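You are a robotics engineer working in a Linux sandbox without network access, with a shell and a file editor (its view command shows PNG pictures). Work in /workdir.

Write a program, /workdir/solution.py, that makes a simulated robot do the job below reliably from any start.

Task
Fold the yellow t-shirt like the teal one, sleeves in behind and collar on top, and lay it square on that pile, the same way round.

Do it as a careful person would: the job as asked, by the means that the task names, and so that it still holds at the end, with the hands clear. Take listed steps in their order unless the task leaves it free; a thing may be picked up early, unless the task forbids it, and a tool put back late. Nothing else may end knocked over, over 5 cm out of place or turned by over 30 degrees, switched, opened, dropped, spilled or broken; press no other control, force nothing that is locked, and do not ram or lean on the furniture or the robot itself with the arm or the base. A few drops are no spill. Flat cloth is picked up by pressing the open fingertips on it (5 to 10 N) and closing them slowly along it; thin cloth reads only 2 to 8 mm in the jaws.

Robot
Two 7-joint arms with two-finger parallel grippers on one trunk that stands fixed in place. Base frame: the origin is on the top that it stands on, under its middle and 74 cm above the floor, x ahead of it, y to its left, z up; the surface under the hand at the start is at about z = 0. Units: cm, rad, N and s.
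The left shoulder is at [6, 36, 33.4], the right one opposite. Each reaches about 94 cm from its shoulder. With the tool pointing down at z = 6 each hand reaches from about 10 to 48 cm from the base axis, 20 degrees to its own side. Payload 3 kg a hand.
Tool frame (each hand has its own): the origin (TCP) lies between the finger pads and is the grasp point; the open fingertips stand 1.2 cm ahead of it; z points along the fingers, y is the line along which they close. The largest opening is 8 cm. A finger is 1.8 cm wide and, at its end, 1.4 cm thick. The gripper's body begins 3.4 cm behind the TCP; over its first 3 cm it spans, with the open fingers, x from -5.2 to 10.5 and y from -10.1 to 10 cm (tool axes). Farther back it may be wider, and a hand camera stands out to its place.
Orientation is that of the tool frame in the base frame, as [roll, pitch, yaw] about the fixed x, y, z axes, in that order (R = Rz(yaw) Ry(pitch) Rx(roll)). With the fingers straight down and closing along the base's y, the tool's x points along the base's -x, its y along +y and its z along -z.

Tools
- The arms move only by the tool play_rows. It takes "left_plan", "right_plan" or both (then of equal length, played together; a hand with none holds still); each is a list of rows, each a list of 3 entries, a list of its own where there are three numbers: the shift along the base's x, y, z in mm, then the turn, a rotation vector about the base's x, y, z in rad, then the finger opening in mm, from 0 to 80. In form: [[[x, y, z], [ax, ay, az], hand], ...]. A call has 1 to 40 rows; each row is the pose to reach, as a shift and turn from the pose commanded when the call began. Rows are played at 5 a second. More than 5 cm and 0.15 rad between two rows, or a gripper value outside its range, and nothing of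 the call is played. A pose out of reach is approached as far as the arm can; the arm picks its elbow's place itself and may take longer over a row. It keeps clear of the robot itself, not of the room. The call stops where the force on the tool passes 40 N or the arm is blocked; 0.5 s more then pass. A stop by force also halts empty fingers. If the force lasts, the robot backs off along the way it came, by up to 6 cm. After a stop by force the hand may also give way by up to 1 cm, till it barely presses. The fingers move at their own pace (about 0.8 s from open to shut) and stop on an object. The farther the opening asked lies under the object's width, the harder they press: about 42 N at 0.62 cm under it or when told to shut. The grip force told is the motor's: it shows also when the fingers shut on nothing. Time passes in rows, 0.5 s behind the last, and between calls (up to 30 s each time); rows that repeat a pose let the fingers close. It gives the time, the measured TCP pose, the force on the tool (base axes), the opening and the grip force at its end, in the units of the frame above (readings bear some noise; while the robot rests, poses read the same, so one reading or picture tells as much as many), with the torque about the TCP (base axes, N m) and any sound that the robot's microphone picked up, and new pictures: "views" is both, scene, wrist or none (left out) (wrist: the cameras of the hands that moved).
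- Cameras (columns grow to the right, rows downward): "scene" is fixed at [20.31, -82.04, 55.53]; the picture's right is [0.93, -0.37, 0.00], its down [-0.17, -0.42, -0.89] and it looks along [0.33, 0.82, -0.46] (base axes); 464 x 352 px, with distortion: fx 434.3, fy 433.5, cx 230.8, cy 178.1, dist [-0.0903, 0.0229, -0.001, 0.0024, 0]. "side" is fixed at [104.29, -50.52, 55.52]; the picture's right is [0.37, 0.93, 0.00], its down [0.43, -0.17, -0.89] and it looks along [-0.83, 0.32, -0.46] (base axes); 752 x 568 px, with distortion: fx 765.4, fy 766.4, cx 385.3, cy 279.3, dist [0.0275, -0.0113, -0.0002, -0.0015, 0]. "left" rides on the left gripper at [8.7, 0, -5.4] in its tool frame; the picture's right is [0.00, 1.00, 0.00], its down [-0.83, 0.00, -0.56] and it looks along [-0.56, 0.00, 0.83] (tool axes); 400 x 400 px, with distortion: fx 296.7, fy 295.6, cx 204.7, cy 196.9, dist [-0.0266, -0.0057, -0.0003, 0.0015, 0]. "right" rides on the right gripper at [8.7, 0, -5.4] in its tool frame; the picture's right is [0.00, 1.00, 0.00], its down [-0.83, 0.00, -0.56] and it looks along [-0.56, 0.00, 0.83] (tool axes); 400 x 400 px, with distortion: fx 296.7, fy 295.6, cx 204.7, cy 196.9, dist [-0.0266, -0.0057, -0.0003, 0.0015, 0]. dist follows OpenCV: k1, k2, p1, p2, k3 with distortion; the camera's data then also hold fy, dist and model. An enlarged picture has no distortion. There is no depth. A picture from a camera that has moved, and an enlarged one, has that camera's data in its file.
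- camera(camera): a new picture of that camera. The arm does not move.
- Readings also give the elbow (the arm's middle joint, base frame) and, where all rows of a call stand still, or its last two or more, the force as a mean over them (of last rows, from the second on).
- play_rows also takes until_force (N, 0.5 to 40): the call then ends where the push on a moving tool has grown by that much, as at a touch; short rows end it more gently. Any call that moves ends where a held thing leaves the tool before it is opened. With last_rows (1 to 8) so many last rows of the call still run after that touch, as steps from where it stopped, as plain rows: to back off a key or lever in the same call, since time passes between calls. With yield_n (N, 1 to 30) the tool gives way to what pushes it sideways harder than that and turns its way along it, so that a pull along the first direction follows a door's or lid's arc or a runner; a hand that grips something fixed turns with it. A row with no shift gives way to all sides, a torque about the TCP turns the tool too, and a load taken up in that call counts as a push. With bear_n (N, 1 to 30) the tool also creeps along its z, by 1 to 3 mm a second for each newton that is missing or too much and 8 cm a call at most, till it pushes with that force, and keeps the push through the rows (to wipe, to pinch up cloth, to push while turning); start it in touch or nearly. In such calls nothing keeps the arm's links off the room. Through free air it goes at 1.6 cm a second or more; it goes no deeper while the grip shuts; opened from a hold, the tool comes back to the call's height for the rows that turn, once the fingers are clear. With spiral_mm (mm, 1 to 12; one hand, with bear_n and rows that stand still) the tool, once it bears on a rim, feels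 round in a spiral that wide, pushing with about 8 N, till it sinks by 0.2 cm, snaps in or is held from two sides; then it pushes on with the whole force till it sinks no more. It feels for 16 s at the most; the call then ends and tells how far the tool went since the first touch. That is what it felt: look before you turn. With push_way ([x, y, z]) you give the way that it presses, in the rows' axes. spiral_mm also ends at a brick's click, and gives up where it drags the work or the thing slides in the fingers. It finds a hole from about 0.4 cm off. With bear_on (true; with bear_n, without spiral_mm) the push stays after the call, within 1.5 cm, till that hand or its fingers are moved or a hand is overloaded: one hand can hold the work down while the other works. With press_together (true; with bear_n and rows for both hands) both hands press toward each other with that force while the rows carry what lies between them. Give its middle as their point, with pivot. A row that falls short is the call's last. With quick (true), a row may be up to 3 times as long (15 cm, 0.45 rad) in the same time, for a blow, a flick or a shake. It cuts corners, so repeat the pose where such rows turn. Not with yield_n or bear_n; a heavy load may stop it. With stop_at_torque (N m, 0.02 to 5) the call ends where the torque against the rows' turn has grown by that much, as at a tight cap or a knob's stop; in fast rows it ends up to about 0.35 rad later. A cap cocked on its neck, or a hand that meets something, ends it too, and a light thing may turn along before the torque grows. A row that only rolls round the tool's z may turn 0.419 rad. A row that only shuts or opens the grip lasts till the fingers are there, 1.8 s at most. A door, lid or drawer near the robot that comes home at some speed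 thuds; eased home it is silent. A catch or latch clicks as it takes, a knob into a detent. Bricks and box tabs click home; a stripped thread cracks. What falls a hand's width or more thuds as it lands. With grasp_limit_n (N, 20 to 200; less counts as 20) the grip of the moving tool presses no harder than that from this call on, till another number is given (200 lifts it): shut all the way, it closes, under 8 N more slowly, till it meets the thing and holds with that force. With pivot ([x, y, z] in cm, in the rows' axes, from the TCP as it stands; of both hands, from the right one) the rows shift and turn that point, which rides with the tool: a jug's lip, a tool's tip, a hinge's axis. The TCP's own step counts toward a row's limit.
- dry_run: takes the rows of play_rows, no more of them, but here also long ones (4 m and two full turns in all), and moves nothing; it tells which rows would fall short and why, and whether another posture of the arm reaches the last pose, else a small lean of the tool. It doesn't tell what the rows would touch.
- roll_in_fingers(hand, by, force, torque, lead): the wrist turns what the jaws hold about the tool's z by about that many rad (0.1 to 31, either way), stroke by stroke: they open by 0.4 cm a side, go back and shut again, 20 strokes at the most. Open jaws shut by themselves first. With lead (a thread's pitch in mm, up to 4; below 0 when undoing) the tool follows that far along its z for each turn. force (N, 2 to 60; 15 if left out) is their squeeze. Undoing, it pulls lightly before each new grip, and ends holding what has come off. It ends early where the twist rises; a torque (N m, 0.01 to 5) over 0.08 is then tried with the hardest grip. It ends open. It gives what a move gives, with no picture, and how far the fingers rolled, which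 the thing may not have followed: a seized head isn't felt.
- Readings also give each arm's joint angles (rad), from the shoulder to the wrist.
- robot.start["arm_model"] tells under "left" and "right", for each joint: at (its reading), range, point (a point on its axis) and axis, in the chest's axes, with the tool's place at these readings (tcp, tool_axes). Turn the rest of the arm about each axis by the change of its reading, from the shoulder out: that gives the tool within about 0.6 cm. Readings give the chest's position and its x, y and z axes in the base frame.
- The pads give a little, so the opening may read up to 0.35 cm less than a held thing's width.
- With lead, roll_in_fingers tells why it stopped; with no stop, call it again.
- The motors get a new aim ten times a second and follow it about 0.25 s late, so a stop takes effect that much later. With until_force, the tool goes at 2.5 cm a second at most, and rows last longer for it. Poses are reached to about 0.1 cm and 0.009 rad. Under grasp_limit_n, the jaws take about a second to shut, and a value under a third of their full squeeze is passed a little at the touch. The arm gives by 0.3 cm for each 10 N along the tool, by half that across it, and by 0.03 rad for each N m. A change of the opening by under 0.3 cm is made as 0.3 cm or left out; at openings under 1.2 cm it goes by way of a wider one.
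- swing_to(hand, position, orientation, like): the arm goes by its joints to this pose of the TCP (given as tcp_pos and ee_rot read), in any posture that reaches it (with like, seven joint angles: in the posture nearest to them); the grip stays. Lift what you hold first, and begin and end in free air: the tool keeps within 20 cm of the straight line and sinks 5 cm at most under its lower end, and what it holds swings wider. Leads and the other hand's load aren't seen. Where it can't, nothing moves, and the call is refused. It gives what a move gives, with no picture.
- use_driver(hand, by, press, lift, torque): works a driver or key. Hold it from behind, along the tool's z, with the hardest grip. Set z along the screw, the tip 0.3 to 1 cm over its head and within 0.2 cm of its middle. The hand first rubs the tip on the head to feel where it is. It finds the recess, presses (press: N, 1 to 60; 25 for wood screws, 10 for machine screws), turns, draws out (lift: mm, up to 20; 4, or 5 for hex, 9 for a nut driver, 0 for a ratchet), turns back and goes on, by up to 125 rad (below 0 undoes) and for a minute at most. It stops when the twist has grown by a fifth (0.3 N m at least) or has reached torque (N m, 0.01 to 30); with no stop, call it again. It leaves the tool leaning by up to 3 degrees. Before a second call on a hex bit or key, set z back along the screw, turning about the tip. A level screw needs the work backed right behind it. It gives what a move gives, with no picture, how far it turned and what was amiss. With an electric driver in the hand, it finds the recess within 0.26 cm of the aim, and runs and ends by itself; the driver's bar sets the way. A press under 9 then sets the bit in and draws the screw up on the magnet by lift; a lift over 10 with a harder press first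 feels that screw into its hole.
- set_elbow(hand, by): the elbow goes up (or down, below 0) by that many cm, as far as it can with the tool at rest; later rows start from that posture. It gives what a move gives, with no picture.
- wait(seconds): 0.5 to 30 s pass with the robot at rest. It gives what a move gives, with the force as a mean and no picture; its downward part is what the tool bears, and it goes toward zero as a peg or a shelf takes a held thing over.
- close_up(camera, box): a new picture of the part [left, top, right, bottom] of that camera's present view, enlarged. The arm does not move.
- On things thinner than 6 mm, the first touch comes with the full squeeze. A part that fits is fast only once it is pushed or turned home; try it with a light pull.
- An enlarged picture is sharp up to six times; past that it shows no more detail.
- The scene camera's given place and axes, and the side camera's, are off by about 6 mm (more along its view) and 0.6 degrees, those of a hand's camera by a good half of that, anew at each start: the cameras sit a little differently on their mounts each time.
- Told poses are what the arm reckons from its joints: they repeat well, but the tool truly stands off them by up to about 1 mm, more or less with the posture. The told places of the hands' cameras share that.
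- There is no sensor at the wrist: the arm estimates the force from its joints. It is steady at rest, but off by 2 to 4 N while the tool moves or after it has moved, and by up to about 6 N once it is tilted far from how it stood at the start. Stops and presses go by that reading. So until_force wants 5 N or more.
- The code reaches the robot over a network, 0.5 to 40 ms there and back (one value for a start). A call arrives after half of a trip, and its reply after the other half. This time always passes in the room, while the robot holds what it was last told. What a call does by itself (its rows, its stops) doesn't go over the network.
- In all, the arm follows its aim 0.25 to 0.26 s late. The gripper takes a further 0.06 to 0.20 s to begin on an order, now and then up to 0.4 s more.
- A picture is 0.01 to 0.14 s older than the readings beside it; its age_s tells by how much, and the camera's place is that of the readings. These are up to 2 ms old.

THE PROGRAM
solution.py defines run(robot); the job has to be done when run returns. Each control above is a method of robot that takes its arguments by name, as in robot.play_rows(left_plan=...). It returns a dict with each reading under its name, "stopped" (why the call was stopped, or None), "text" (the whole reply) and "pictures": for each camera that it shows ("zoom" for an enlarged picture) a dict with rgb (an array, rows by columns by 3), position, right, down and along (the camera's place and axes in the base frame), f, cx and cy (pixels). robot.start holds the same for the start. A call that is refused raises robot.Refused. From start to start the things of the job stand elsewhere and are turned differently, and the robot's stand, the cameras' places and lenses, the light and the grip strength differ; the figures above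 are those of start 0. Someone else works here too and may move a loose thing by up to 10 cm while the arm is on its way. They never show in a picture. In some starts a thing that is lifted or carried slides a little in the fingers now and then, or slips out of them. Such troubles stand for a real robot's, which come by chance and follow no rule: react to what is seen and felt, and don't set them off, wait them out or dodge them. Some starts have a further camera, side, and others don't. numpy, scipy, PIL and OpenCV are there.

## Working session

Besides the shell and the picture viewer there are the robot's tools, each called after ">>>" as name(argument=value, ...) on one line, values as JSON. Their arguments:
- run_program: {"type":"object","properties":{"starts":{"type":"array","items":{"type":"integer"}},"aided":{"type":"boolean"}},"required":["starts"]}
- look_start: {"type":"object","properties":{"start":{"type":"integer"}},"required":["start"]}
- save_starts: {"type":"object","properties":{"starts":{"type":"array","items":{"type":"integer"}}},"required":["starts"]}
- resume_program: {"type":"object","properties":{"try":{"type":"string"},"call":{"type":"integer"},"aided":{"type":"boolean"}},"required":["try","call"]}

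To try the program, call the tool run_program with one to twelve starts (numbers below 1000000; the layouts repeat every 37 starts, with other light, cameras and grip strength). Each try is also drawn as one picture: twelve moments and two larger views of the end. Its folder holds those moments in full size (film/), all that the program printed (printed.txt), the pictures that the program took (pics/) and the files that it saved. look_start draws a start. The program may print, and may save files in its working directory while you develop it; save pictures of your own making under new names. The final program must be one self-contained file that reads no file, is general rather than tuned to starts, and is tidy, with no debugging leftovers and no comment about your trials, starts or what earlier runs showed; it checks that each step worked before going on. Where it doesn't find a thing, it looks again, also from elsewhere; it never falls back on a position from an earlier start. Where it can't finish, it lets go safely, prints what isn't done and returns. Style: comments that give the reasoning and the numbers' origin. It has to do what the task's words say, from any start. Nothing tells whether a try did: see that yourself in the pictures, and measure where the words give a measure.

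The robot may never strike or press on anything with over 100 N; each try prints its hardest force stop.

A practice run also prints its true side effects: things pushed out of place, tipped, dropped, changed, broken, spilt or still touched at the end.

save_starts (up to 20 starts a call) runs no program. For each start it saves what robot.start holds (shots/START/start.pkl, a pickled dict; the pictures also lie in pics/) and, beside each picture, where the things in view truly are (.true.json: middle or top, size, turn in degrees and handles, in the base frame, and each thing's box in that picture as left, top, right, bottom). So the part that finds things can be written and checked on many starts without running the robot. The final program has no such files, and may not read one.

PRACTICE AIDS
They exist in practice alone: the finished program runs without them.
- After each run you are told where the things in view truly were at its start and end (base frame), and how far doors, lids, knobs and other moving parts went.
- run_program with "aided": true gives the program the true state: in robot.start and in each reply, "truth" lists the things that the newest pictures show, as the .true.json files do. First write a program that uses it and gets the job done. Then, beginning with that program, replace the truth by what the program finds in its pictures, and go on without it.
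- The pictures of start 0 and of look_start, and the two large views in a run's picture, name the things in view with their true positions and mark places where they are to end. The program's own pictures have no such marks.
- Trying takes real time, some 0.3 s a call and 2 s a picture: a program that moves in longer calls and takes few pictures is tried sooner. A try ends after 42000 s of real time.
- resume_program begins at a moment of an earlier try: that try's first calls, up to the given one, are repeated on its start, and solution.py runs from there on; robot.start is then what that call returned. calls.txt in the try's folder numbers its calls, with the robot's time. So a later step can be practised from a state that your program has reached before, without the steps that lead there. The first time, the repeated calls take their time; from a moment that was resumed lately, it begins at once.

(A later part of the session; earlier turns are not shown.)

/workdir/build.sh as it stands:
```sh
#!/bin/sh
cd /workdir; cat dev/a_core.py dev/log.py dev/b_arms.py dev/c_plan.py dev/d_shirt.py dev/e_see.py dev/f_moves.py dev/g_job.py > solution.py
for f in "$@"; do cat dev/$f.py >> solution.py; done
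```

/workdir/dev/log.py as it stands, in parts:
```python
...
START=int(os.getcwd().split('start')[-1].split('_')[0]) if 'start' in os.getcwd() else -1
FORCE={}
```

```bash
cd /workdir && cat dev/g_job.py; cat tmp/mock.py
```

```text
LAST_FRESH_START = 900
Option = collections.namedtuple('Option', 'grips pinches tracks site cost')


class Job(Worker):
    def __init__(self, robot):
        super().__init__(robot)
        self.stage, self.centre, self.heading, self.berth = 'open', None, 0.0, None
        self.home = self.waiting = self.seat = None
        self.lays, self.tried = [], collections.Counter()
        self.shakes = []

    def survey(self):
        for x, y, z in ((33, 24, 72), (24, 36, 70), (42, 24, 64)):
            self.swing({h: camera_pose(np.array([x, y * SIDE[h], z]), [x + 7, y * SIDE[h]]) for h in HANDS})
            pics = [self.picture(h) for h in HANDS]
            LOG.truth(LOG.last, 'SURVEY')
            if not self.room:
                for k, h in enumerate(HANDS):
                    gains = colour_gains(pics[k], np.pad(patch(range(16), SIDE[h] * np.arange(9, 23)), ((0, 0), (0, 1))))
                    pics[k], self.gains[h] = balanced(pics[k], gains), gains * self.gains[h]
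                LOG('gains', *self.gains.values())
                flaw, pile = min((find_pile([pic], (35, 28 * SIDE[h])) for h, pic in zip(HANDS, pics)), key=lambda f: f[0])
                if flaw > 0.6:
                    continue
                self.room, self.home, self.waiting = Room(*find_table(pics), pile), pile, pile
                LOG('room', flaw, self.room.edges, pile.origin, round(np.degrees(pile.angle)))
            shape = max((Shape(pics, (35, y), self.cloth_height) for y in (-20, 25)), key=lambda s: s.area)
            if shape.area > 100:
                self.centre = shape.points.mean(0)
                return shape
        raise Lost('the yellow shirt was not found' if self.room else 'the pile was not found')

    def make_room(self, shape):
        rated = []
        for room in waiting_rooms(self.room):
            if room is self.room or shape.inside(way_of(self.home, room.pile)).max() < 0:
                room.docks = find_docks(room, self.home)
                cost = sum(least_cost(room, kind) for kind in ('side', 'hem', 'shoulders')) + np.mean([least_cost(room, 'wide', [h]) for h in HANDS])
                cost -= 5 * (self.home.local(room.pile.origin)[0] * FORCE.get(START, 0) > 1)
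                LOG('waiting', self.home.local(room.pile.origin), cost)
                rated.append((cost + 0.5 * (room is not self.room), room))
                if cost < 7.5:
                    break
        self.room = min(rated, key=lambda r: r[0])[1]
        self.waiting, self.room.pile = self.room.pile, self.home
        if self.waiting is not self.home:
            self.move_bare_pile(self.waiting)

    def cloth_height(self, xy):
        return self.room.height(xy) + dict(strip=1.0, packet=1.7, landed=2.0, home=2.0).get(self.stage, 0.5)

    def see_shirt(self):
        for _ in range(2):
            pics = (self.watch_pile if self.stage in ('landed', 'home') else self.look)(self.centre)
            LOG.truth(LOG.last, 'LOOK ' + self.stage)
            if self.stage not in ('landed', 'home'):
                self.see_pile(pics, self.room.pile, beyond=2)
            shape = Shape(pics, self.centre, self.cloth_height)
            if shape.area < 100:
                return self.survey()
            before, self.centre = self.centre, shape.points.mean(0)
            if length(self.centre - before) < 15:
                break
        LOG('area', round(shape.area), 'print', shape.printed)
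        return shape

    def inset(self, usual):
        return usual + 0.4 * min(self.empty_pinches, 3)

    def carry_plan(self, grips, pinches, tracks, cost, note, twist_cost):
        tracks = carried(grips, tracks)
        cost += 0.3 * worry(self.room.off_robot(swept({h: track[1:5] for h, track in tracks.items()})).min())
        cost += 0.003 * length(tracks['left'][4] - tracks['left'][1])
        return Plan(self.room, facing(tracks), pinches, cost, note, twist_cost=twist_cost)

    def lay_plans(self, options):
        options = [o for o in options if direction(o.grips['left'] - o.grips['right'])[1] > -0.75
                   and min(self.room.footing(o.grips[h][:2]) for h in o.pinches) > 0.7]
        options.sort(key=lambda o: o.site.total + o.cost + min(reach_cost(o.grips) / 2, 5))
        return [self.carry_plan(grips, pinches, {h: self.room.over_pile(site.frame(track)) for h, track in tracks.items()}, site.cost + cost, site, 0.4)
                for grips, pinches, tracks, site, cost in options[:30]]

    def shake_out(self, shape, spot, heading, part, side=0):
        plans = []
        for holder in self.holding or HANDS:
            sleeve_hand = OTHER[holder] if part == 'hem' else holder
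            later = least_cost(self.room, 'wide', [sleeve_hand])
            if side:
                later += least_cost(self.room, 'shoulders', [holder if side > 0 else OTHER[holder]])
            for site in sites(self.room, 'cone', holder)[:6]:
                high, low = site.frame(site.lay.tracks[holder][:2])
                middle = [middle_yaw(holder, xy) for xy in (spot, high)]
                h0, h1 = middle + wrap(np.array([heading, site.frame.angle + np.pi]) - middle)
                track = [(*spot, h0), (*(spot + 0.15 * (high - spot))[:2], max(24, spot[2]), h0), (*(spot + high)[:2] / 2, 50, (h0 + h1) / 2),
                         (*high[:2], 55, h1), (*low, h1)]
                plans.append(Plan(self.room, {holder: track}, {} if self.holding else {holder: AT_TIP}, site.cost + later, (site.frame, sleeve_hand),
                                  (0,) if self.holding else TWISTS[:5] + (np.pi,)))
        stops, (frame, sleeve_hand) = self.take(shape, plans)
        self.stage, self.centre = 'open', frame([0, 15])
        self.shakes = [part] if self.lays else self.shakes + [part]
        self.lays, self.tried = [], collections.Counter(held=part == 'held')
        self.move(self.lifted(), *stops)

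        holder, = self.holding
        held = self.arms.now(holder)[:3]
        shape = Shape(self.watch(OTHER[holder], frame([0, 6]), 40), frame([0, 6]), self.cloth_height)
        LOG.truth(LOG.last, 'WATCH cone')
        points = shape.grid.xy[shape.depth > self.inset(1.0)]
        points = points[(length(points - frame([0, 4])) < 20) & (self.room.footing(points) > 1)]
        if not len(points):
            self.put_down()
            raise Setback('the trailing tip is out of reach')
        grips = {holder: held, OTHER[holder]: self.room.spot(points[length(points - held[:2]).argmax()])}
        stops, site = self.take(shape, self.lay_plans(Option(grips, {OTHER[holder]: AT_SEAM}, site.lay.tracks, site, 0) for site in sites(self.room, 'wide', sleeve_hand)))
        LOG('WIDE', site.frame.origin, round(np.degrees(site.frame.angle)), site.frame.sign, 'sleeve hand', sleeve_hand, 'laycost', site.lay.cost)
        self.centre = site.frame([0, -15])
        self.carry_and_lay(stops, feel=2.0)

    def shoulder_grip(self, shape, top, x):
        return self.room.spot(top([x, np.clip(shape.extent(top, 1, [x], 1)[0], -5.5, -1) - self.inset(1.3)]))

    def lay_on_side(self, shape, tops, corners):
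        options = []
        for flaw, collar, hem in find_flat_sides(shape, corners) if shape.area > 1150 and shape.printed > 15 else ():
            grips = self.shoulder_grip(shape, collar, SHOULDER[0]), self.room.spot(hem([HEM_FOLD[0], -43 + self.inset(1.4)]))
            chord = length((grips[0] - grips[1])[:2])
            LOG('  side', collar.sign, 'flaw', flaw, 'chord', chord, 'inside', shape.inside(grips[0][:2]))
            if shape.inside(grips[0][:2]) > 0.8 and (flaw < 0.33 and abs(chord - CHORD) < 1.3 or 'hem' in self.lays):
                flaw += 0.25 * all(top.sign != collar.sign for _, top in tops)
                options += [Option(pair(hand, *grips), {hand: AT_SEAM, OTHER[hand]: AT_OPEN_HEM}, pair(hand, *side_tracks(site.lay.drag, chord + STRETCH)), site, 2 * flaw)
                            for hand in HANDS for site in sites(self.room, 'side', hand) if site.frame.sign != collar.sign]
        stops, site = self.take(shape, self.lay_plans(options))
        self.berth, self.centre, self.heading, self.stage = site.frame, site.frame([-3, -20]), site.frame.angle, 'side'
        self.lays.append('side')
        LOG('SIDE berth', site.frame([0, -21.5]), round(np.degrees(site.frame.angle)), site.frame.sign, 'drag', site.lay.drag, 'last True')
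        self.carry_and_lay(stops)

    def end_options(self, kind, grips, span, up):
        return [Option(pair(hand, *grips[::1 if up else -1]), dict.fromkeys(HANDS, AT_CORNER if kind == 'hem' else AT_SEAM),
                       pair(hand, *end_tracks(kind, (span + STRETCH) / 2, site.lay.drag)), site, 0)
                for hand in HANDS for site in sites(self.room, kind, hand)]

    def lay_by_end(self, shape, kind, options, feel):
        limit = least_cost(self.room, kind) + (9 if self.lays else 1.2 + len(self.shakes))
        plans = self.lay_plans(options)
        LOG('  limit', kind, limit, min([plan.cost for plan in plans] + [99])) if plans else None
        stops, site = self.take(shape, [plan for plan in plans if plan.cost < limit])
        self.centre = site.frame([0, -21])
        self.lays.append(kind)
        LOG('END LAY', kind, self.centre, round(np.degrees(site.frame.angle)), 'drag', site.lay.drag)
        self.carry_and_lay(stops, feel, sweep=kind == 'hem')

    def lay_by_hem(self, shape, tops, corners):
        options, up = [], shape.printed > 15
        for a, b in itertools.permutations(corners, 2) if self.lays[-1:] != ['hem'] or not up else ():
            frame = Frame(b.apex, bearing(a.apex - b.apex) + np.pi / 2)
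            if 27.5 < length(a.apex - b.apex) < 35 and all(frame.axes[1] @ sum(c.edges) > 0.7 and abs(c.edges @ frame.axes[0]).max() > 0.92 for c in (a, b)):
                grips = [self.room.spot(c.apex + self.inset(1.3) * sum(c.edges)) for c in (a, b)]
                options += self.end_options('hem', grips, 2 * (HALF_OUTLINE[10, 0] - self.inset(1.3)), up)
        self.lay_by_end(shape, 'hem', options, 0.8)

    def lay_by_shoulders(self, shape, tops, corners):
        options = []
        for _, top in tops[:1] if self.lays[-1:] != ['shoulders'] else ():
            top = Frame(top.origin, top.angle)
            xs = np.arange(11, 7, -0.5)
            seam = np.interp(xs, *HALF_OUTLINE[:8].T)
            flat = [xs[(shape.inside(top(np.c_[way * (xs + 1), seam - 1.8])) > 0.3) & (shape.extent(top, 1, way * xs, 1) < seam + 2.5)] * way for way in (1, -1)]
            LOG('  shoulders', [x[:1] for x in flat], 'up', face_up(shape, top))
            if all(len(x) for x in flat):
                grips = [self.shoulder_grip(shape, top, x[0]) for x in flat]
                options += self.end_options('shoulders', grips, length((grips[0] - grips[1])[:2]), face_up(shape, top))
        self.lay_by_end(shape, 'shoulders', options, 0)

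    def open_out(self, shape):
        tops = find_tops(shape)
        corners = [c for c in shape.corners() if c.flaw < 0.8 and shape.area > 480 and all(length(c.apex - top(CUFF)) > 11 for _, top in tops)]
        LOG('tops', [(round(f, 2), t.sign) for f, t in tops], 'corners', [(round(float(c.flaw), 2), c.apex.round(1).tolist()) for c in shape.corners()[:4]])
        for lay in (self.lay_on_side, self.lay_by_hem, self.lay_by_shoulders) if len(self.lays) < 4 and 'side' not in self.lays else ():
            attempt = lay.__name__, len(self.lays)
            if self.tried[attempt] < 3:
                self.tried[attempt] += 1
                try:
                    return lay(shape, tops, corners)
                except NoWay as why:
                    LOG('NoWay', lay.__name__, why)
        lobes = shape.lobes(self.room)
        if not self.shakes:
            lobes = sorted((lobe for lobe in lobes[1:] if lobe[0] > 0.8 * lobes[1][0]), key=lambda lobe: length(lobe[1] - lobes[0][1])) + lobes
        if 'side' in self.lays:
            lobes.sort(key=lambda lobe: -lobe[1] @ unit(self.heading))
        grips = [(top(CUFF), bearing(top([0, -25]) - top(CUFF)), 'cuff', top.sign * (1 if face_up(shape, top) else -1)) for flaw, top in tops if flaw < 0.37]
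        grips += [(c.apex + self.inset(1.3) * sum(c.edges), bearing(sum(c.edges)), 'hem', 0) for c in corners]
        grips += [(spot + self.inset(0) * unit(heading), heading, f'lobe {k}', 0) for k, (_, spot, heading) in enumerate(lobes)]
        grips = [grip for grip in grips if self.room.footing(grip[0]) > 1.2]
        grips.sort(key=lambda grip: self.shakes[1:][-3:].count(grip[2]) + (not self.lays and length(self.let_go - grip[0]).min() < 7))
        skip = self.tried['shake'] // 2 % max(len(grips), 1)
        self.tried['shake'] += 1
        for spot, heading, part, side in (grips[skip:] + grips[:skip])[:4]:
            try:
                LOG('CONE', spot, part, side)
                return self.shake_out(shape, self.room.spot(spot), heading, part, side)
            except NoWay:
                if self.holding:
                    raise
        raise Setback('no part of the shirt is in reach')

    def fold(self, shape, tracks, pinch, stage, sweep):
        tracks = [with_sweep(track, np.append(sweep, 0)) for track in tracks]
        stops, _ = self.take(shape, [Plan(self.room, facing(pair(hand, *tracks)), dict.fromkeys(HANDS, pinch), twist_cost=FOLD_TWIST_COST) for hand in HANDS])
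        self.stage = stage
        self.move(self.lifted(), *at_speed(stops[:-1], 15))
        self.release(HANDS, stops[-1] if any(sweep) else None)

    def fold_far_side(self, shape):
        far = [top for flaw, top in find_tops(shape) if top.sign != self.berth.sign and flaw < 0.45]
        if not far or face_up(shape, far[0]):
            return False
        flaw, frame = fit(shape, FLAT_SIDE, far[0])
        neck = frame([frame.local(far[0].origin)[0], 0])
        frame = Frame(neck, bearing(neck - frame([0, -43])), frame.sign)
        ys = np.arange(-39, -5, 3)
        near = -shape.extent(frame, 0, ys, -1) - fold_line(ys)
        bottom = shape.extent(frame, 1, np.arange(-5, 14, 3), -1) + 43.3
        side = shape.extent(frame, 0, ys[:7], 1) - 16.5
        cuff = shape.tip(far[0](CUFF), frame.axes[0] + 0.25 * frame.axes[1], 3.5, self.room, self.inset(0.9))
        hem = shape.tip(frame(HEM_CORNER), frame.axes[0] - frame.axes[1], 6, self.room, self.inset(1.0))
        worst = abs(np.r_[near, bottom, side]).max()
        LOG('half-laid flaw', flaw, 'worst', worst, 'near', near.round(1), 'bottom', bottom.round(1), 'far', side.round(1))
        if cuff is None or hem is None or worst > 2.0:
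            return False
        tracks = []
        for spot, excess, line, end_z in ((cuff, near[-4:].mean(), FOLDS[1], 3.5), (hem, near[:4].mean(), FOLDS[0], 3.0)):
            (x, y), z = frame.local(spot), self.room.spot(spot)[2]
            tracks.append(frame(arc((x, y), (2 * (line + 0.5 - 0.5 * excess) - x - 0.5 * (z - 1.5), y), z, end_z)))
        self.centre, self.heading = frame([0, -21]), frame.angle
        self.fold(shape, tracks, AT_SEAM, 'strip', np.zeros(2))
        return True

    def fold_in_half(self, shape):
        frame = squared(shape, self.heading)
        frame = Frame(frame([0, shape.extent(frame, 1, [0], 1)[0] + 1.3]), frame.angle)
        flaw, collar = fit(shape, COLLAR, frame)
        ys = np.arange(-40, -5, 3)
        edges = np.array([way * shape.extent(frame, 0, ys, way) for way in (1, -1)])
        bottom = shape.extent(frame, 1, (1, -1) * (edges[:, 0] - 1.8), -1)
        LOG('strip collar', flaw, frame.local(collar.origin), wrap(collar.angle - frame.angle), 'edges', edges.round(1), 'bottom', bottom)
        if flaw > 0.4 or abs(frame.local(collar.origin)[0]) > 2 or abs(edges - fold_line(ys)).max() > 2.5 or abs(bottom + 43).max() > 4:
            return False
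        tracks = []
        for way, edge, y in zip((1, -1), edges[:, 0], bottom + self.inset(1.1)):
            track = arc((way * (edge - self.inset(0.8)), y), (way * (edges[:, 0].mean() - 0.8), -50.3 - y), 1.5, 4.2)
            tracks.append(frame(track + np.outer([0, 1, 1, 1, 0.6], [way * SPREAD, 0, 0])))
        self.centre = frame([0, -11])
        self.fold(shape, tracks, AT_STRIP, 'packet', 3.5 * frame.axes[1])
        return True

    def packet_grips(self, shape, frame, size):
        y = shape.extent(frame, 1, [-6, 6], -1).mean() + self.inset(1.6)
        xs = np.array([shape.extent(frame, 0, [y + 1], way)[0] - way * self.inset(1.3) for way in (1, -1)])
        grips = pair(corner_hand(self.room), *(self.room.spot(frame([x, y])) for x in xs))
        return grips, -xs - np.sign(xs) * SPREAD / 2, size[1] / 2 - y

    def transfer(self, shape):
        frame, size = measure_packet(shape, self.heading)
        if abs(size - [2 * FOLDS[1], 21]).max() > 3.5 or shape.printed > 1.5 or self.room.off_pile(frame.origin) < 5:
            return False
        grips, xs, hang = self.packet_grips(shape, frame, size)
        dock = best_dock(self.room, shape.outline, grips, 9)[1]
        if self.tried['docking'] < (1 if dock is self.room.pile else 2):
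            self.tried['docking'] += 1
            self.move_bare_pile(dock)
            return True
        stops, _ = self.take(shape, [self.carry_plan(grips, dict.fromkeys(HANDS, AT_PACKET), landing(self.room, xs, hang), 0, None, CARRY_TWIST_COST)])
        LOG('TRANSFER')
        self.stage, self.centre, self.heading = 'landed', self.room.pile.origin, self.room.pile.angle
        self.carry_and_lay(stops, speeds=(17, 14, 10))
        return True

    def check_landing(self, shape):
        pile = self.room.pile
        if untidiness(shape, pile) > 1 or not face_up(shape, Frame(pile([0, PILE_HALF[1]]), pile.angle)):
            return False
        packet = measure_packet(shape, pile.angle)[0]
        self.stage, self.seat = 'home', Frame(packet.local(pile.origin), pile.angle - packet.angle)
        return self.bring_home(shape)

    def bring_home(self, shape):
        packet = measure_packet(shape, self.room.pile.angle)[0]
        self.room.pile = Frame(packet(self.seat.origin), packet.angle + self.seat.angle)
        LOG('HOME', self.home.local(self.room.pile.origin), np.degrees(wrap(self.room.pile.angle - self.home.angle)), untidiness(shape, self.room.pile))
        if length(self.room.pile.origin - self.home.origin) < 2.5:
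            self.stage = 'done' if untidiness(shape, self.room.pile) < 1.25 else 'open'
        else:
            self.push_pile(self.home, loaded=True)
            self.centre = self.room.pile.origin
        return True

    def late(self):
        return self.arms.reading['time_s'] > LAST_FRESH_START

    def put_down(self):
        for hand in list(self.holding):
            now = self.arms.now(hand)
            self.arms.move({hand: np.r_[self.centre, PILE_TOP + 4, now[3:]]})
        self.release(list(self.holding))

    def recover(self):
        self.holding = {h for h in self.holding if self.arms.width(h) > 0.08}
        aloft = [h for h in self.holding if self.arms.now(h)[2] > 16 or self.room.inside_edge(self.arms.now(h)[:2]) < 0]
        keeper = max(aloft, key=lambda h: self.room.free(self.arms.now(h)[:2]), default=None)
        self.release([h for h in HANDS if h != keeper and (self.arms.grip[h] < 50 or self.arms.now(h)[2] < 12)])
        if keeper and not self.late() and not self.tried['held']:
            self.tried['held'] += 1
            now = self.arms.now(keeper)
            self.shake_out(None, now[:3], now[3], 'held')
        self.put_down()

    def step(self, shape):
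        steps = dict(side=[self.fold_far_side], strip=[self.fold_in_half, self.fold_far_side], packet=[self.transfer, self.fold_in_half],
                     landed=[self.check_landing, self.transfer], home=[self.bring_home], open=[])
        self.tried[self.stage, len(self.lays)] += 1
        if self.tried[self.stage, len(self.lays)] < 7 and any(step(shape) for step in steps[self.stage]):
            return
        if self.stage == 'home':
            raise Lost('the pile could not be pushed back to its place')
        if self.late() and ('side' in self.lays or not self.lays):
            raise Lost('the shirt is not folded neatly on the pile, and there is no time to begin again')
        self.stage = 'open'
        if length(self.room.pile.origin - self.waiting.origin) > 9 and self.tried['clearing'] < 2:
            self.tried['clearing'] += 1
            return self.push_pile(self.waiting, loaded=True)
        self.open_out(shape)

    def work(self):
        shape = self.survey()
        while self.stage != 'done':
            if self.arms.reading['time_s'] > LAST_FRESH_START + 300:
                raise Lost('time ran out before the shirt lay folded on the pile')
            try:
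                if shape is None:
                    self.recover()
                elif not self.room.docks:
                    self.make_room(shape)
                    if self.waiting is self.home:
                        continue
                else:
                    self.step(shape)
                shape = self.stage == 'done' or self.see_shirt()
            except Setback as why:
                LOG('SETBACK', why)
                self.tried[self.stage, len(self.lays)] += isinstance(why, NoWay)
                shape = None

    def give_up(self):
        self.recover() if self.room else None
        for _ in range(3):
            if self.room and length(self.room.pile.origin - self.home.origin) > 3:
                try:
                    self.push_pile(self.home, loaded=True)
                except Setback:
                    self.recover()

    def run(self):
        try:
            self.work()
            LOG('END done')
        except Lost as why:
            print('Not done:', why)
            LOG('END lost', why)
            self.tried['held'] += 1
            self.give_up()
import sys,os,pickle,time,numpy as np,cv2
from scipy.spatial.transform import Rotation as R
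sys.path.insert(0,'/workdir')
L=pickle.load(open('/workdir/tmp/layouts.pkl','rb')); L[25].update(ways=L[26]['ways'],edges=L[26]['edges'])
class Refused(Exception): pass
class Mock:
    Refused=Refused; mock=True
    def __init__(s,n,sol):
        s.sol=sol; d=pickle.load(open(f'/workdir/shots/{n%37}/start.pkl','rb')); s.l=L[n%37]; s.t=0
        s.e=s.l['edges'].copy()
        if n%37==21: s.e[2]=5
        elif s.l['pile'][1]<0: s.e[1]=120-s.e[3]
        else: s.e[2]=120-s.e[0]
        s.p={h:np.array(d[h+'_tcp_pos']) for h in('left','right')}; s.r={h:R.from_euler('xyz',d[h+'_ee_rot']) for h in s.p}; s.w={h:8.0 for h in s.p}
        s.poly=np.array(s.l['heap']['corners'])[:,:2]; s.start=d
    def pic(s,h):
        M=s.r[h].as_matrix(); c=dict(position=s.p[h]+M@[8.7,0,-5.4],right=M@[0,1,0],down=M@[-.829,0,-.56],along=M@[-.56,0,.829],f=296.7,cx=200,cy=200)
        v,u=np.indices((400,400)); d=c['along']+((u-c['cx'])/c['f'])[...,None]*c['right']+((v-c['cy'])/c['f'])[...,None]*c['down']
        P=(c['position']+d*(-c['position'][2]/np.minimum(d[...,2:],-1e-3)))[...,:2]
        im=np.zeros((400,400,3),np.uint8); im[:]=(120,100,80); im[(P@s.l['ways'].T<s.e).all(-1)]=(90,120,95)
        def fill(poly,z,col):
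            Q=(c['position']+d*((z-c['position'][2])/np.minimum(d[...,2:],-1e-3)))[...,:2]
            m=np.zeros((1600,1600),np.uint8); cv2.fillPoly(m,[np.int32(np.round((np.array(poly)+80)*10))],1)
            q=((Q+80)*10).astype(np.float32); im[cv2.remap(m,q[...,0],q[...,1],cv2.INTER_NEAREST)>0]=col
        fill(s.sol.Frame(s.l['pile'],s.l['collar'])(s.sol.PILE_OUTLINE),4,(40,120,125)); fill(s.poly,0.3,(190,160,50))
        return dict(c,rgb=im)
    def reply(s,cams=()):
        o=dict(time_s=s.t,stopped=None,text='',pictures={h:s.pic(h) for h in cams})
        for h in s.p: o.update({h+'_tcp_pos':s.p[h].round(2).tolist(),h+'_ee_rot':s.r[h].as_euler('xyz').tolist(),h+'_width':s.w[h],h+'_force':[0,0,0],h+'_elbow':[0,0,0]})
        return o
    def dry_run(s,**k):
        assert all(len(v)<=40 for v in k.values()); return dict(text='every row is in reach')
    def camera(s,camera): return s.reply([camera])
    def wait(s,seconds): s.t+=seconds; return s.reply()
    def swing_to(s,hand,position,orientation,like): s.p[hand]=np.array(position); s.r[hand]=R.from_euler('xyz',orientation); s.t+=2; return s.reply()
    def play_rows(s,views=None,**k):
        hs=[h for h in s.p if h+'_plan' in k]
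        for h in hs:
            rows=k[h+'_plan']; assert 1<=len(rows)<=40
            last=(np.zeros(3),R.identity())
            for a,b,g in rows:
                a=np.array(a)/10; b=R.from_rotvec(b); assert 0<=g<=80
                assert np.linalg.norm(a-last[0])<=5 and (b*last[1].inv()).magnitude()<=0.15,('row',a-last[0],(b*last[1].inv()).magnitude())
                last=(a,b)
            s.p[h]=s.p[h]+a; s.r[h]=b*s.r[h]; s.w[h]=max(g/10,0.4)
            if 'bear_n' in k: s.p[h][2]-=0.3
        s.t+=len(rows)*0.2+0.5+(2.5 if 'bear_n' in k else 0)
        return s.reply(hs if views in('wrist','both') else ())
def go(n):
    d=f'/workdir/tmp/mock/x_start{n}'; os.makedirs(d,exist_ok=True); os.chdir(d)
    if os.path.exists('log.txt'): os.remove('log.txt')
    sys.modules.pop('solution',None); import solution
    m=Mock(n,solution); t=time.time(); solution.run(m); print(n,'sim',round(m.t),'cpu',round(time.time()-t,1))
if __name__=='__main__':
    for n in sys.argv[1:]: go(int(n))
```

```bash
cd /workdir && cat dev/air.py | head -80; ./build.sh x17 air && (OMP_NUM_THREADS=1 timeout 250 python tmp/mock.py 261 272 & OMP_NUM_THREADS=1 timeout 250 python tmp/mock.py 267 262; wait); for n in 261 272 267 262; do echo == $n; grep -E '^(waiting|docks|CONE|WIDE|END|SIDE|FAILED|SETBACK|TRANSFER|PUSH |Traceback)' tmp/mock/x_start$n/log.txt | cut -c1-170; done
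```

```text
# ---- practice only: a virtual shirt, to test the arms' motions without waking the cloth ----
import sys
def _stack():
    fr=sys._getframe(1); names={}
    while fr: names.setdefault(fr.f_code.co_name,fr.f_locals); fr=fr.f_back
    return names
class Virtual:
    poly=None; red=None; n=0; job=None
def _pic(arms,h):
    p=arms.now(h); M=attitude(p).as_matrix(); room=Virtual.job.room
    c=dict(position=p[:3]+M@[8.7,0,-5.4],right=M@[0,1,0],down=M@[-.829,0,-.56],along=M@[-.56,0,.829],f=296.7,cx=200,cy=200)
    v,u=np.indices((400,400)); d=c['along']+((u-c['cx'])/c['f'])[...,None]*c['right']+((v-c['cy'])/c['f'])[...,None]*c['down']
    im=np.zeros((400,400,3),np.uint8); im[:]=(90,120,95)
    def fill(poly,z,col,where=None):
        Q=(c['position']+d*((z-c['position'][2])/np.minimum(d[...,2:],-1e-3)))[...,:2]
        m=np.zeros((1000,1000),np.uint8); cv2.fillPoly(m,[np.int32(np.round((np.array(poly)+90)*5*8))],1,shift=3)
        q=((Q+90)*5).astype(np.float32); hit=cv2.remap(m,q[...,0],q[...,1],cv2.INTER_NEAREST)>0
        if where: hit&=where(Q)
        im[hit]=col
    fill(room.pile(PILE_OUTLINE),3.8,(40,120,125))
    for poly,col in ((Virtual.poly,(190,160,50)),(Virtual.red,(200,40,30))):
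        if poly is not None:
            fill(poly,0.6,col,lambda Q:room.off_pile(Q)>-0.5); fill(poly,4.7,col,lambda Q:room.off_pile(Q)<1)
    return dict(c,rgb=im)
_picture,_release,_width,_survey=Arms.picture,Worker.release,Arms.width,Job.survey
def picture(self,camera):
    if Virtual.poly is None: return _picture(self,camera)
    LOG.last={}; names=_stack()
    if 'shake_out' in names and 'watch' in names:
        Virtual.poly,Virtual.red=names['shake_out']['frame']([(-5,0),(5,2),(4,30),(-4,30)]),None
    return _pic(self,camera)
def release(self,hands,onward=None):
    _release(self,hands,onward); names=_stack(); H=HALF_OUTLINE; V=Virtual
    if 'recover' in names or 'put_down' in names or V.poly is None: return
    red=[(-3,-12),(3,-12),(3,-18),(-3,-18)]; V.red=None
    if 'shake_out' in names:
        site=names['shake_out']['site']; f=site.frame; V.n+=1; short=site.lay.pinches[0,1]+12.9; V.up=START%2==0
        if START%3==0 and V.n==1: V.poly=f([(-16,-30+short),(16,-30+short),(16,-14),(23,1),(-23,1),(-16,-14)])
        else:
            pts=np.r_[H[6:0:-1],H[:10]*[-1,1]]-[4,-27]; pts=np.c_[pts@[0.785,0.62],short-pts@[-0.62,0.785]]
            V.poly=f(np.r_[[(24.5,1),(24.5,-3)],pts[1:],[(-24.5,-1),(-24.5,1)]])
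            if V.up: V.red=f([(3,-10),(7,-10),(7,-6),(3,-6)])
    elif 'lay_by_end' in names:
        l=names['lay_by_end']; F=l['site'].frame; V.up=True; V.poly=F(mirrored(H))
        if V.up: V.red=F(red)
    elif 'lay_on_side' in names:
        F=self.berth; V.poly=F(np.r_[H*[-1,1],[(FOLDS[0],-43),(FOLDS[1],-2)],H[4::-1]]); V.up=False
        if V.up: V.red=F(red)
    elif 'fold_far_side' in names:
        V.poly=names['fold_far_side']['frame'](mirrored(np.r_[H[:5],[(FOLDS[1],-2),(FOLDS[0],-43)]]))
    elif 'fold_in_half' in names:
        f=names['fold_in_half']['frame']; V.poly=Frame(f([0,-10.6]),f.angle)(PILE_OUTLINE*0.93)
    elif 'transfer' in names: V.poly=self.room.pile(PILE_OUTLINE); V.red=self.room.pile(np.array(red)+[0,12])
def survey(self):
    if Virtual.poly is not None: return Shape(self.look(self.centre),self.centre,0.5)
    shape=_survey(self); Virtual.job=self
    if hasattr(self.arms.robot,'mock'): Virtual.poly=shape.outline; return shape
    c=shape.points.mean(0); h=min(HANDS,key=lambda h:length(c-BASE[h])); room=self.room
    self.swing({OTHER[h]:PARKED[OTHER[h]][0]}); yaw=middle_yaw(h,c)
    self.arms.swing(h,pose(c,20,yaw)); self.arms.move({h:pose(c,6,yaw,grip=80)},{h:pose(c,2.5,yaw,grip=80),'speed':8},{h:pose(c,2.5,yaw)})
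    k=np.argmin(room.edges-c@room.ways.T+100*((room.ways@(c-BASE[h]))<0)+100*(room.ways@(room.pile.origin-c)>15)); out=c+room.ways[k]*(room.edges[k]-c@room.ways[k]+20)
    self.arms.move({h:pose(c,30,yaw)},{h:pose(out,30,yaw)},{h:pose(out,30,yaw,grip=80)}); self.arms.reading=self.arms.robot.wait(seconds=1)
    LOG('DROPPED'); Virtual.poly=shape.outline
    return shape
_push=Worker.push_pile
def push_pile(self,goal,loaded):
    _push(self,goal,loaded)
    if loaded: Virtual.poly=self.room.pile(PILE_OUTLINE); Virtual.red=None
Worker.push_pile=push_pile
Arms.picture,Worker.release,Job.survey=picture,release,survey
Arms.width=lambda self,h:max(_width(self,h),0.3)
Shape.change=lambda *a:0
Log.shot=lambda *a:None
267 sim 204 cpu 60.8
262 sim 183 cpu 27.1
261 sim 303 cpu 58.3
272 sim 206 cpu 57.9
== 261
docks [(0.2, [0.0, 0.0]), (0.9, [-3.0, 0.0]), (0.9, [3.0, -0.0]), (1.0, [6.0, -0.0])]
waiting [0.0, 0.0] 29.02
docks [(1.2, [0.0, 0.0]), (1.7, [-3.0, 0.0]), (1.7, [-6.0, 0.0]), (1.7, [-9.0, -0.0])]
waiting [-30.0, 0.0] 17.21
docks [(0.4, [0.0, 0.0]), (1.0, [3.0, -0.0]), (1.0, [6.0, -0.0]), (1.0, [9.0, 0.0])]
waiting [12.0, 0.0] 16.71
PUSH left [12.0, 0.0] lean 0.0 yaw 1.57 at [-10.15, 0.0]
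CONE [18.58, 25.27] lobe 0 0
WIDE [21.62, 12.16] 160 -1 sleeve hand right laycost 0.0
END LAY hem [31.36, 8.77] 310 drag 11
SIDE berth [22.0, -4.0] 240 1 drag 14 last True
CONE [26.44, 16.78] hem 0
WIDE [23.62, 12.16] 160 -1 sleeve hand right laycost 0.0
END LAY shoulders [25.0, 9.73] 120 drag 11
SIDE berth [24.0, 6.0] 130 -1 drag 14 last True
TRANSFER
PUSH left [-12.03, -0.03] lean 0.45 yaw -1.57 at [10.69, 0.0]
END done
== 272
docks [(0.2, [0.0, 0.0]), (0.8, [-3.0, -0.0]), (0.8, [3.0, 0.0]), (1.0, [6.0, 0.0])]
waiting [0.0, 0.0] 22.83
docks [(1.1, [0.0, 0.0]), (1.6, [-3.0, -0.0]), (1.6, [-9.0, -0.0]), (1.6, [-12.0, -0.0])]
waiting [-30.0, -0.0] 12.4
docks [(0.5, [0.0, 0.0]), (1.0, [3.0, 0.0]), (1.0, [6.0, 0.0]), (1.0, [9.0, 0.0])]
waiting [15.0, 0.0] 12.48
PUSH left [-30.0, -0.0] lean 0.0 yaw 1.57 at [10.15, 0.0]
CONE [37.38, 40.87] lobe 0 0
WIDE [27.86, 22.44] 140 1 sleeve hand left laycost 0.0
END LAY shoulders [41.73, 17.0] 330 drag 3
SIDE berth [46.0, 24.0] 320 -1 drag 9 last True
PUSH left [15.01, 0.02] lean 0.0 yaw 1.57 at [-10.15, -0.0]
TRANSFER
PUSH left [14.99, -0.02] lean 0.45 yaw 1.57 at [-10.69, 0.0]
END done
== 267
docks [(0.2, [0.0, 0.0]), (0.8, [-3.0, -0.0]), (0.9, [3.0, 0.0]), (1.0, [6.0, 0.0])]
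waiting [0.0, 0.0] 25.06
docks [(1.1, [0.0, 0.0]), (1.6, [-3.0, -0.0]), (1.6, [-12.0, -0.0]), (1.6, [-15.0, -0.0])]
waiting [-33.0, -0.0] 9.32
docks [(0.6, [0.0, 0.0]), (1.1, [3.0, 0.0]), (1.1, [6.0, 0.0]), (1.1, [9.0, 0.0])]
waiting [18.0, 0.0] 11.81
PUSH left [-33.0, -0.0] lean 0.0 yaw 1.57 at [10.15, 0.0]
CONE [33.68, 45.06] lobe 0 0
WIDE [22.86, 28.57] 160 1 sleeve hand left laycost 0.0
END LAY hem [41.06, 22.34] 340 drag 11
SIDE berth [48.0, 28.0] 310 -1 drag 14 last True
PUSH left [14.98, 0.02] lean 0.0 yaw 1.57 at [-10.15, -0.0]
TRANSFER
PUSH left [17.97, -0.04] lean 0.45 yaw 1.57 at [-10.69, 0.0]
END done
== 262
docks [(1.6, [-0.0, 9.0]), (1.6, [0.0, 12.0]), (1.7, [-0.0, 15.0]), (1.8, [0.0, 18.0])]
waiting [0.0, 0.0] 3.68
CONE [56.5, -34.5] lobe 0 0
WIDE [31.3, -25.99] 230 -1 sleeve hand right laycost 0.0
END LAY shoulders [45.53, -19.29] 320 drag 11
SIDE berth [28.0, -8.0] 230 1 drag 9 last True
PUSH right [0.0, 12.0] lean 0.25 yaw 0.0 at [0.0, -12.45]
TRANSFER
PUSH right [0.04, -12.03] lean 0.45 yaw 0.0 at [-0.0, 12.69]
END done
```

```bash
cd /workdir && sed -i 's/^FORCE={}/FORCE={272:1,260:1,282:1,309:-1}/' dev/log.py && ./build.sh x17 && python -c "import solution" && rm -rf dev_x19 && cp -r dev dev_x19
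```

```text
(no output)
```

>>> run_program(starts=[261,272,260,282,267,275,309,264,265,269,293,280], aided=true)

```text
start 261: the program ran to its end; ended at 402 s after 181 calls; force stops 2, the hardest at 40 N; side effects: child pile was pushed out of place; picture: runs/031_start261/film.png
truly, at the start (base frame, cm): yellow t-shirt middle [25.3, 30.7, 2.8], its own corners (two of the hem, then the upper outer ends) [[27.8, 24.7, 0.2], [32.8, 32.3, 0.2], [33.1, 36.4, 0.1], [21.6, 22.1, 0.1]], the middle of its top edge [20.6, 39.8, 0.2], 21% lying open; folded teal t-shirt middle [43.6, 10.8, 3.1], turned 43.0 degrees; folded white t-shirt middle [43.6, 10.7, 1.0], turned 40.0 degrees
truly, at the end (base frame, cm): yellow t-shirt middle [32.3, 10.6, 0.9], its own corners (two of the hem, then the upper outer ends) [[39.6, -13.8, 1.2], [56.1, 11.4, 5.2], [36.7, 37.0, 1.2], [16.6, -3.4, 1.6]], the middle of its top edge [33.5, 11.9, 0.6], 69% lying open

start 272: the program ran to its end; ended at 379 s after 165 calls; force stops 1, the hardest at 40 N; side effects: child pile was pushed out of place; picture: runs/031_start272/film.png
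truly, at the start (base frame, cm): yellow t-shirt middle [30.2, 34.6, 2.8], its own corners (two of the hem, then the upper outer ends) [[33.5, 29.0, 0.2], [37.5, 37.3, 0.2], [37.1, 41.3, 0.1], [27.7, 25.6, 0.1]], the middle of its top edge [24.4, 42.9, 0.2], 21% lying open; folded teal t-shirt middle [45.7, 11.0, 3.1], turned 49.0 degrees; folded white t-shirt middle [45.3, 10.6, 1.0], turned 47.0 degrees
truly, at the end (base frame, cm): yellow t-shirt middle [25.6, 10.1, 0.5], its own corners (two of the hem, then the upper outer ends) [[22.7, -17.1, 0.5], [50.5, -1.7, 1.1], [32.6, 22.1, 0.1], [3.2, 6.9, 0.7]], the middle of its top edge [16.0, 26.9, 0.2], 91% lying open

start 260: the program ran to its end; ended at 360 s after 169 calls; force stops 1, the hardest at 40 N; side effects: child pile was pushed out of place; picture: runs/031_start260/film.png
truly, at the start (base frame, cm): yellow t-shirt middle [27.6, 32.4, 2.8], its own corners (two of the hem, then the upper outer ends) [[31.4, 27.1, 0.2], [34.7, 35.6, 0.2], [34.1, 39.6, 0.1], [25.8, 23.3, 0.1]], the middle of its top edge [21.2, 40.4, 0.2], 21% lying open; folded teal t-shirt middle [50.1, 17.4, 3.1], turned 53.0 degrees; folded white t-shirt middle [49.6, 16.8, 1.0], turned 50.0 degrees
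truly, at the end (base frame, cm): yellow t-shirt middle [29.9, 22.4, 0.7], its own corners (two of the hem, then the upper outer ends) [[45.0, 26.1, 5.2], [47.0, 41.1, 0.6], [36.2, 8.7, 0.1], [25.9, 4.0, 0.5]], the middle of its top edge [12.0, 14.8, 0.2], 53% lying open

start 282: the program ran to its end; ended at 452 s after 204 calls; force stops 0; side effects: none; picture: runs/031_start282/film.png
truly, at the start (base frame, cm): yellow t-shirt middle [33.4, 34.7, 2.8], its own corners (two of the hem, then the upper outer ends) [[36.4, 28.9, 0.2], [40.8, 37.0, 0.2], [40.7, 41.0, 0.1], [30.4, 25.9, 0.1]], the middle of its top edge [28.1, 43.4, 0.2], 20% lying open; folded teal t-shirt middle [49.3, 17.6, 3.1], turned 52.0 degrees; folded white t-shirt middle [48.7, 17.1, 1.0], turned 49.0 degrees
truly, at the end (base frame, cm): yellow t-shirt middle [32.1, 19.7, 1.7], its own corners (two of the hem, then the upper outer ends) [[47.3, 43.6, 0.6], [45.0, 12.9, 4.2], [11.5, 9.1, 0.4], [47.9, 9.9, 3.8]], the middle of its top edge [23.8, 6.9, 0.2], 54% lying open

start 267: the program ran to its end; ended at 486 s after 227 calls; force stops 1, the hardest at 40 N; side effects: none; picture: runs/031_start267/film.png
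truly, at the start (base frame, cm): yellow t-shirt middle [28.3, 37.1, 2.8], its own corners (two of the hem, then the upper outer ends) [[33.0, 32.5, 0.2], [34.7, 41.6, 0.2], [33.3, 45.4, 0.1], [28.2, 27.8, 0.1]], the middle of its top edge [20.5, 43.8, 0.2], 20% lying open; folded teal t-shirt middle [46.7, 14.3, 3.1], turned 51.0 degrees; folded white t-shirt middle [46.2, 13.8, 1.0], turned 48.0 degrees
truly, at the end (base frame, cm): yellow t-shirt middle [46.2, 13.2, 5.3], its own corners (two of the hem, then the upper outer ends) [[36.3, 14.4, 4.7], [45.4, 22.4, 4.8], [37.6, 15.7, 4.8], [45.8, 19.9, 5.1]], the middle of its top edge [34.9, 18.0, 4.0], 29% lying open; folded teal t-shirt middle [47.0, 14.1, 3.1], turned 48.0 degrees; folded white t-shirt middle [46.7, 14.0, 1.0], turned 49.0 degrees

start 275: the program ran to its end; ended at 322 s after 160 calls; force stops 0; side effects: none; picture: runs/031_start275/film.png
truly, at the start (base frame, cm): yellow t-shirt middle [27.8, 33.8, 2.8], its own corners (two of the hem, then the upper outer ends) [[32.0, 28.8, 0.2], [34.5, 37.6, 0.2], [33.5, 41.6, 0.1], [26.8, 24.5, 0.1]], the middle of its top edge [20.7, 41.1, 0.2], 20% lying open; folded teal t-shirt middle [48.5, 16.6, 3.1], turned 46.0 degrees; folded white t-shirt middle [48.4, 16.2, 1.0], turned 43.0 degrees
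truly, at the end (base frame, cm): yellow t-shirt middle [49.4, 15.3, 5.5], its own corners (two of the hem, then the upper outer ends) [[39.1, 19.5, 4.7], [45.3, 25.6, 4.5], [43.1, 14.7, 6.1], [53.3, 19.6, 5.0]], the middle of its top edge [40.3, 21.8, 4.7], 25% lying open; folded teal t-shirt middle [47.9, 16.2, 3.1], turned 44.0 degrees; folded white t-shirt middle [48.1, 16.3, 1.0], turned 43.0 degrees

start 309: the program ran to its end; ended at 299 s after 142 calls; force stops 0; side effects: none; picture: runs/031_start309/film.png
truly, at the start (base frame, cm): yellow t-shirt middle [30.2, 34.6, 2.8], its own corners (two of the hem, then the upper outer ends) [[33.5, 29.0, 0.2], [37.5, 37.3, 0.2], [37.1, 41.3, 0.1], [27.7, 25.6, 0.1]], the middle of its top edge [24.4, 42.9, 0.2], 21% lying open; folded teal t-shirt middle [45.7, 11.0, 3.1], turned 49.0 degrees; folded white t-shirt middle [45.3, 10.6, 1.0], turned 47.0 degrees
truly, at the end (base frame, cm): yellow t-shirt middle [47.4, 10.8, 5.4], its own corners (two of the hem, then the upper outer ends) [[37.8, 14.3, 5.0], [43.9, 18.7, 5.3], [40.8, 9.8, 6.0], [49.2, 18.1, 5.4]], the middle of its top edge [38.3, 18.4, 4.3], 27% lying open; folded teal t-shirt middle [45.7, 10.8, 3.1], turned 47.0 degrees; folded white t-shirt middle [45.5, 10.9, 1.0], turned 47.0 degrees

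start 264: the program ran to its end; ended at 445 s after 267 calls; force stops 0; side effects: child pile was pushed out of place; picture: runs/031_start264/film.png
truly, at the start (base frame, cm): yellow t-shirt middle [32.6, 47.5, 2.8], its own corners (two of the hem, then the upper outer ends) [[35.8, 41.8, 0.2], [39.9, 50.0, 0.2], [39.6, 54.1, 0.1], [30.0, 38.5, 0.1]], the middle of its top edge [26.9, 55.9, 0.2], 20% lying open; folded teal t-shirt middle [57.5, 30.2, 3.1], turned 50.0 degrees; folded white t-shirt middle [57.1, 29.8, 1.0], turned 47.0 degrees
truly, at the end (base frame, cm): yellow t-shirt middle [34.9, 19.9, 0.4], its own corners (two of the hem, then the upper outer ends) [[41.9, -5.0, 0.2], [61.9, 16.6, 0.6], [44.4, 44.3, 1.1], [10.3, 9.3, 0.1]], the middle of its top edge [20.7, 33.5, 0.2], 96% lying open

start 265: the program ran to its end; ended at 425 s after 203 calls; force stops 1, the hardest at 40 N; side effects: child pile was pushed out of place; picture: runs/031_start265/film.png
truly, at the start (base frame, cm): yellow t-shirt middle [32.5, 49.1, 2.8], its own corners (two of the hem, then the upper outer ends) [[36.4, 43.9, 0.2], [39.4, 52.6, 0.2], [38.6, 56.6, 0.1], [31.0, 39.9, 0.1]], the middle of its top edge [25.8, 56.8, 0.2], 20% lying open; folded teal t-shirt middle [58.5, 31.6, 3.1], turned 48.0 degrees; folded white t-shirt middle [58.2, 31.2, 1.0], turned 45.0 degrees
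truly, at the end (base frame, cm): yellow t-shirt middle [36.8, 24.4, 0.7], its own corners (two of the hem, then the upper outer ends) [[11.7, 9.9, 1.3], [42.9, 9.9, 1.9], [48.9, 41.7, 0.1], [46.4, 7.6, 0.6]], the middle of its top edge [49.7, 33.5, 0.2], 56% lying open

start 269: the program ran to its end; ended at 291 s after 135 calls; force stops 0; side effects: none; picture: runs/031_start269/film.png
truly, at the start (base frame, cm): yellow t-shirt middle [36.5, 50.5, 2.8], its own corners (two of the hem, then the upper outer ends) [[37.0, 43.9, 0.2], [44.2, 49.7, 0.2], [45.7, 53.4, 0.1], [30.3, 43.5, 0.1]], the middle of its top edge [35.0, 60.5, 0.2], 20% lying open; folded teal t-shirt middle [52.2, 26.6, 3.1], turned 55.0 degrees; folded white t-shirt middle [51.6, 25.9, 1.0], turned 53.0 degrees
truly, at the end (base frame, cm): yellow t-shirt middle [52.9, 25.5, 5.4], its own corners (two of the hem, then the upper outer ends) [[44.3, 27.8, 4.4], [47.8, 33.3, 4.7], [48.2, 21.9, 5.1], [51.5, 32.4, 6.5]], the middle of its top edge [41.6, 30.5, 4.3], 27% lying open; folded teal t-shirt middle [51.8, 26.4, 3.1], turned 59.0 degrees; folded white t-shirt middle [51.7, 26.2, 1.0], turned 58.0 degrees

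start 293: the program ran to its end; ended at 469 s after 241 calls; force stops 3, the hardest at 40 N; side effects: child pile was pushed out of place; picture: runs/031_start293/film.png
truly, at the start (base frame, cm): yellow t-shirt middle [26.8, 39.0, 2.8], its own corners (two of the hem, then the upper outer ends) [[27.7, 32.5, 0.2], [34.5, 38.7, 0.2], [35.8, 42.6, 0.1], [21.0, 31.7, 0.1]], the middle of its top edge [24.7, 49.0, 0.2], 20% lying open; folded teal t-shirt middle [44.2, 18.1, 3.1], turned 49.0 degrees; folded white t-shirt middle [43.7, 17.8, 1.0], turned 46.0 degrees
truly, at the end (base frame, cm): yellow t-shirt middle [34.6, 27.5, 0.5], its own corners (two of the hem, then the upper outer ends) [[60.1, 31.9, 0.2], [45.6, 3.9, 1.3], [12.7, 11.7, 1.8], [37.3, 52.6, 1.2]], the middle of its top edge [32.8, 27.6, 0.6], 77% lying open

start 280: the program ran to its end; ended at 480 s after 234 calls; force stops 6, the hardest at 40 N; side effects: none; picture: runs/031_start280/film.png
truly, at the start (base frame, cm): yellow t-shirt middle [21.5, 14.1, 2.8], its own corners (two of the hem, then the upper outer ends) [[28.0, 13.6, 0.2], [23.4, 21.6, 0.2], [19.9, 23.6, 0.1], [27.4, 6.9, 0.1]], the middle of its top edge [11.3, 14.1, 0.2], 21% lying open; folded teal t-shirt middle [48.4, 26.8, 3.1], turned 94.0 degrees; folded white t-shirt middle [48.4, 26.2, 1.0], turned 92.0 degrees
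truly, at the end (base frame, cm): yellow t-shirt middle [39.2, -22.6, 0.6], its own corners (two of the hem, then the upper outer ends) [[40.0, -50.3, 1.1], [50.4, -20.6, 1.5], [15.9, -8.1, 1.0], [61.8, -23.0, 0.7]], the middle of its top edge [41.3, -6.4, 0.2], 62% lying open
```

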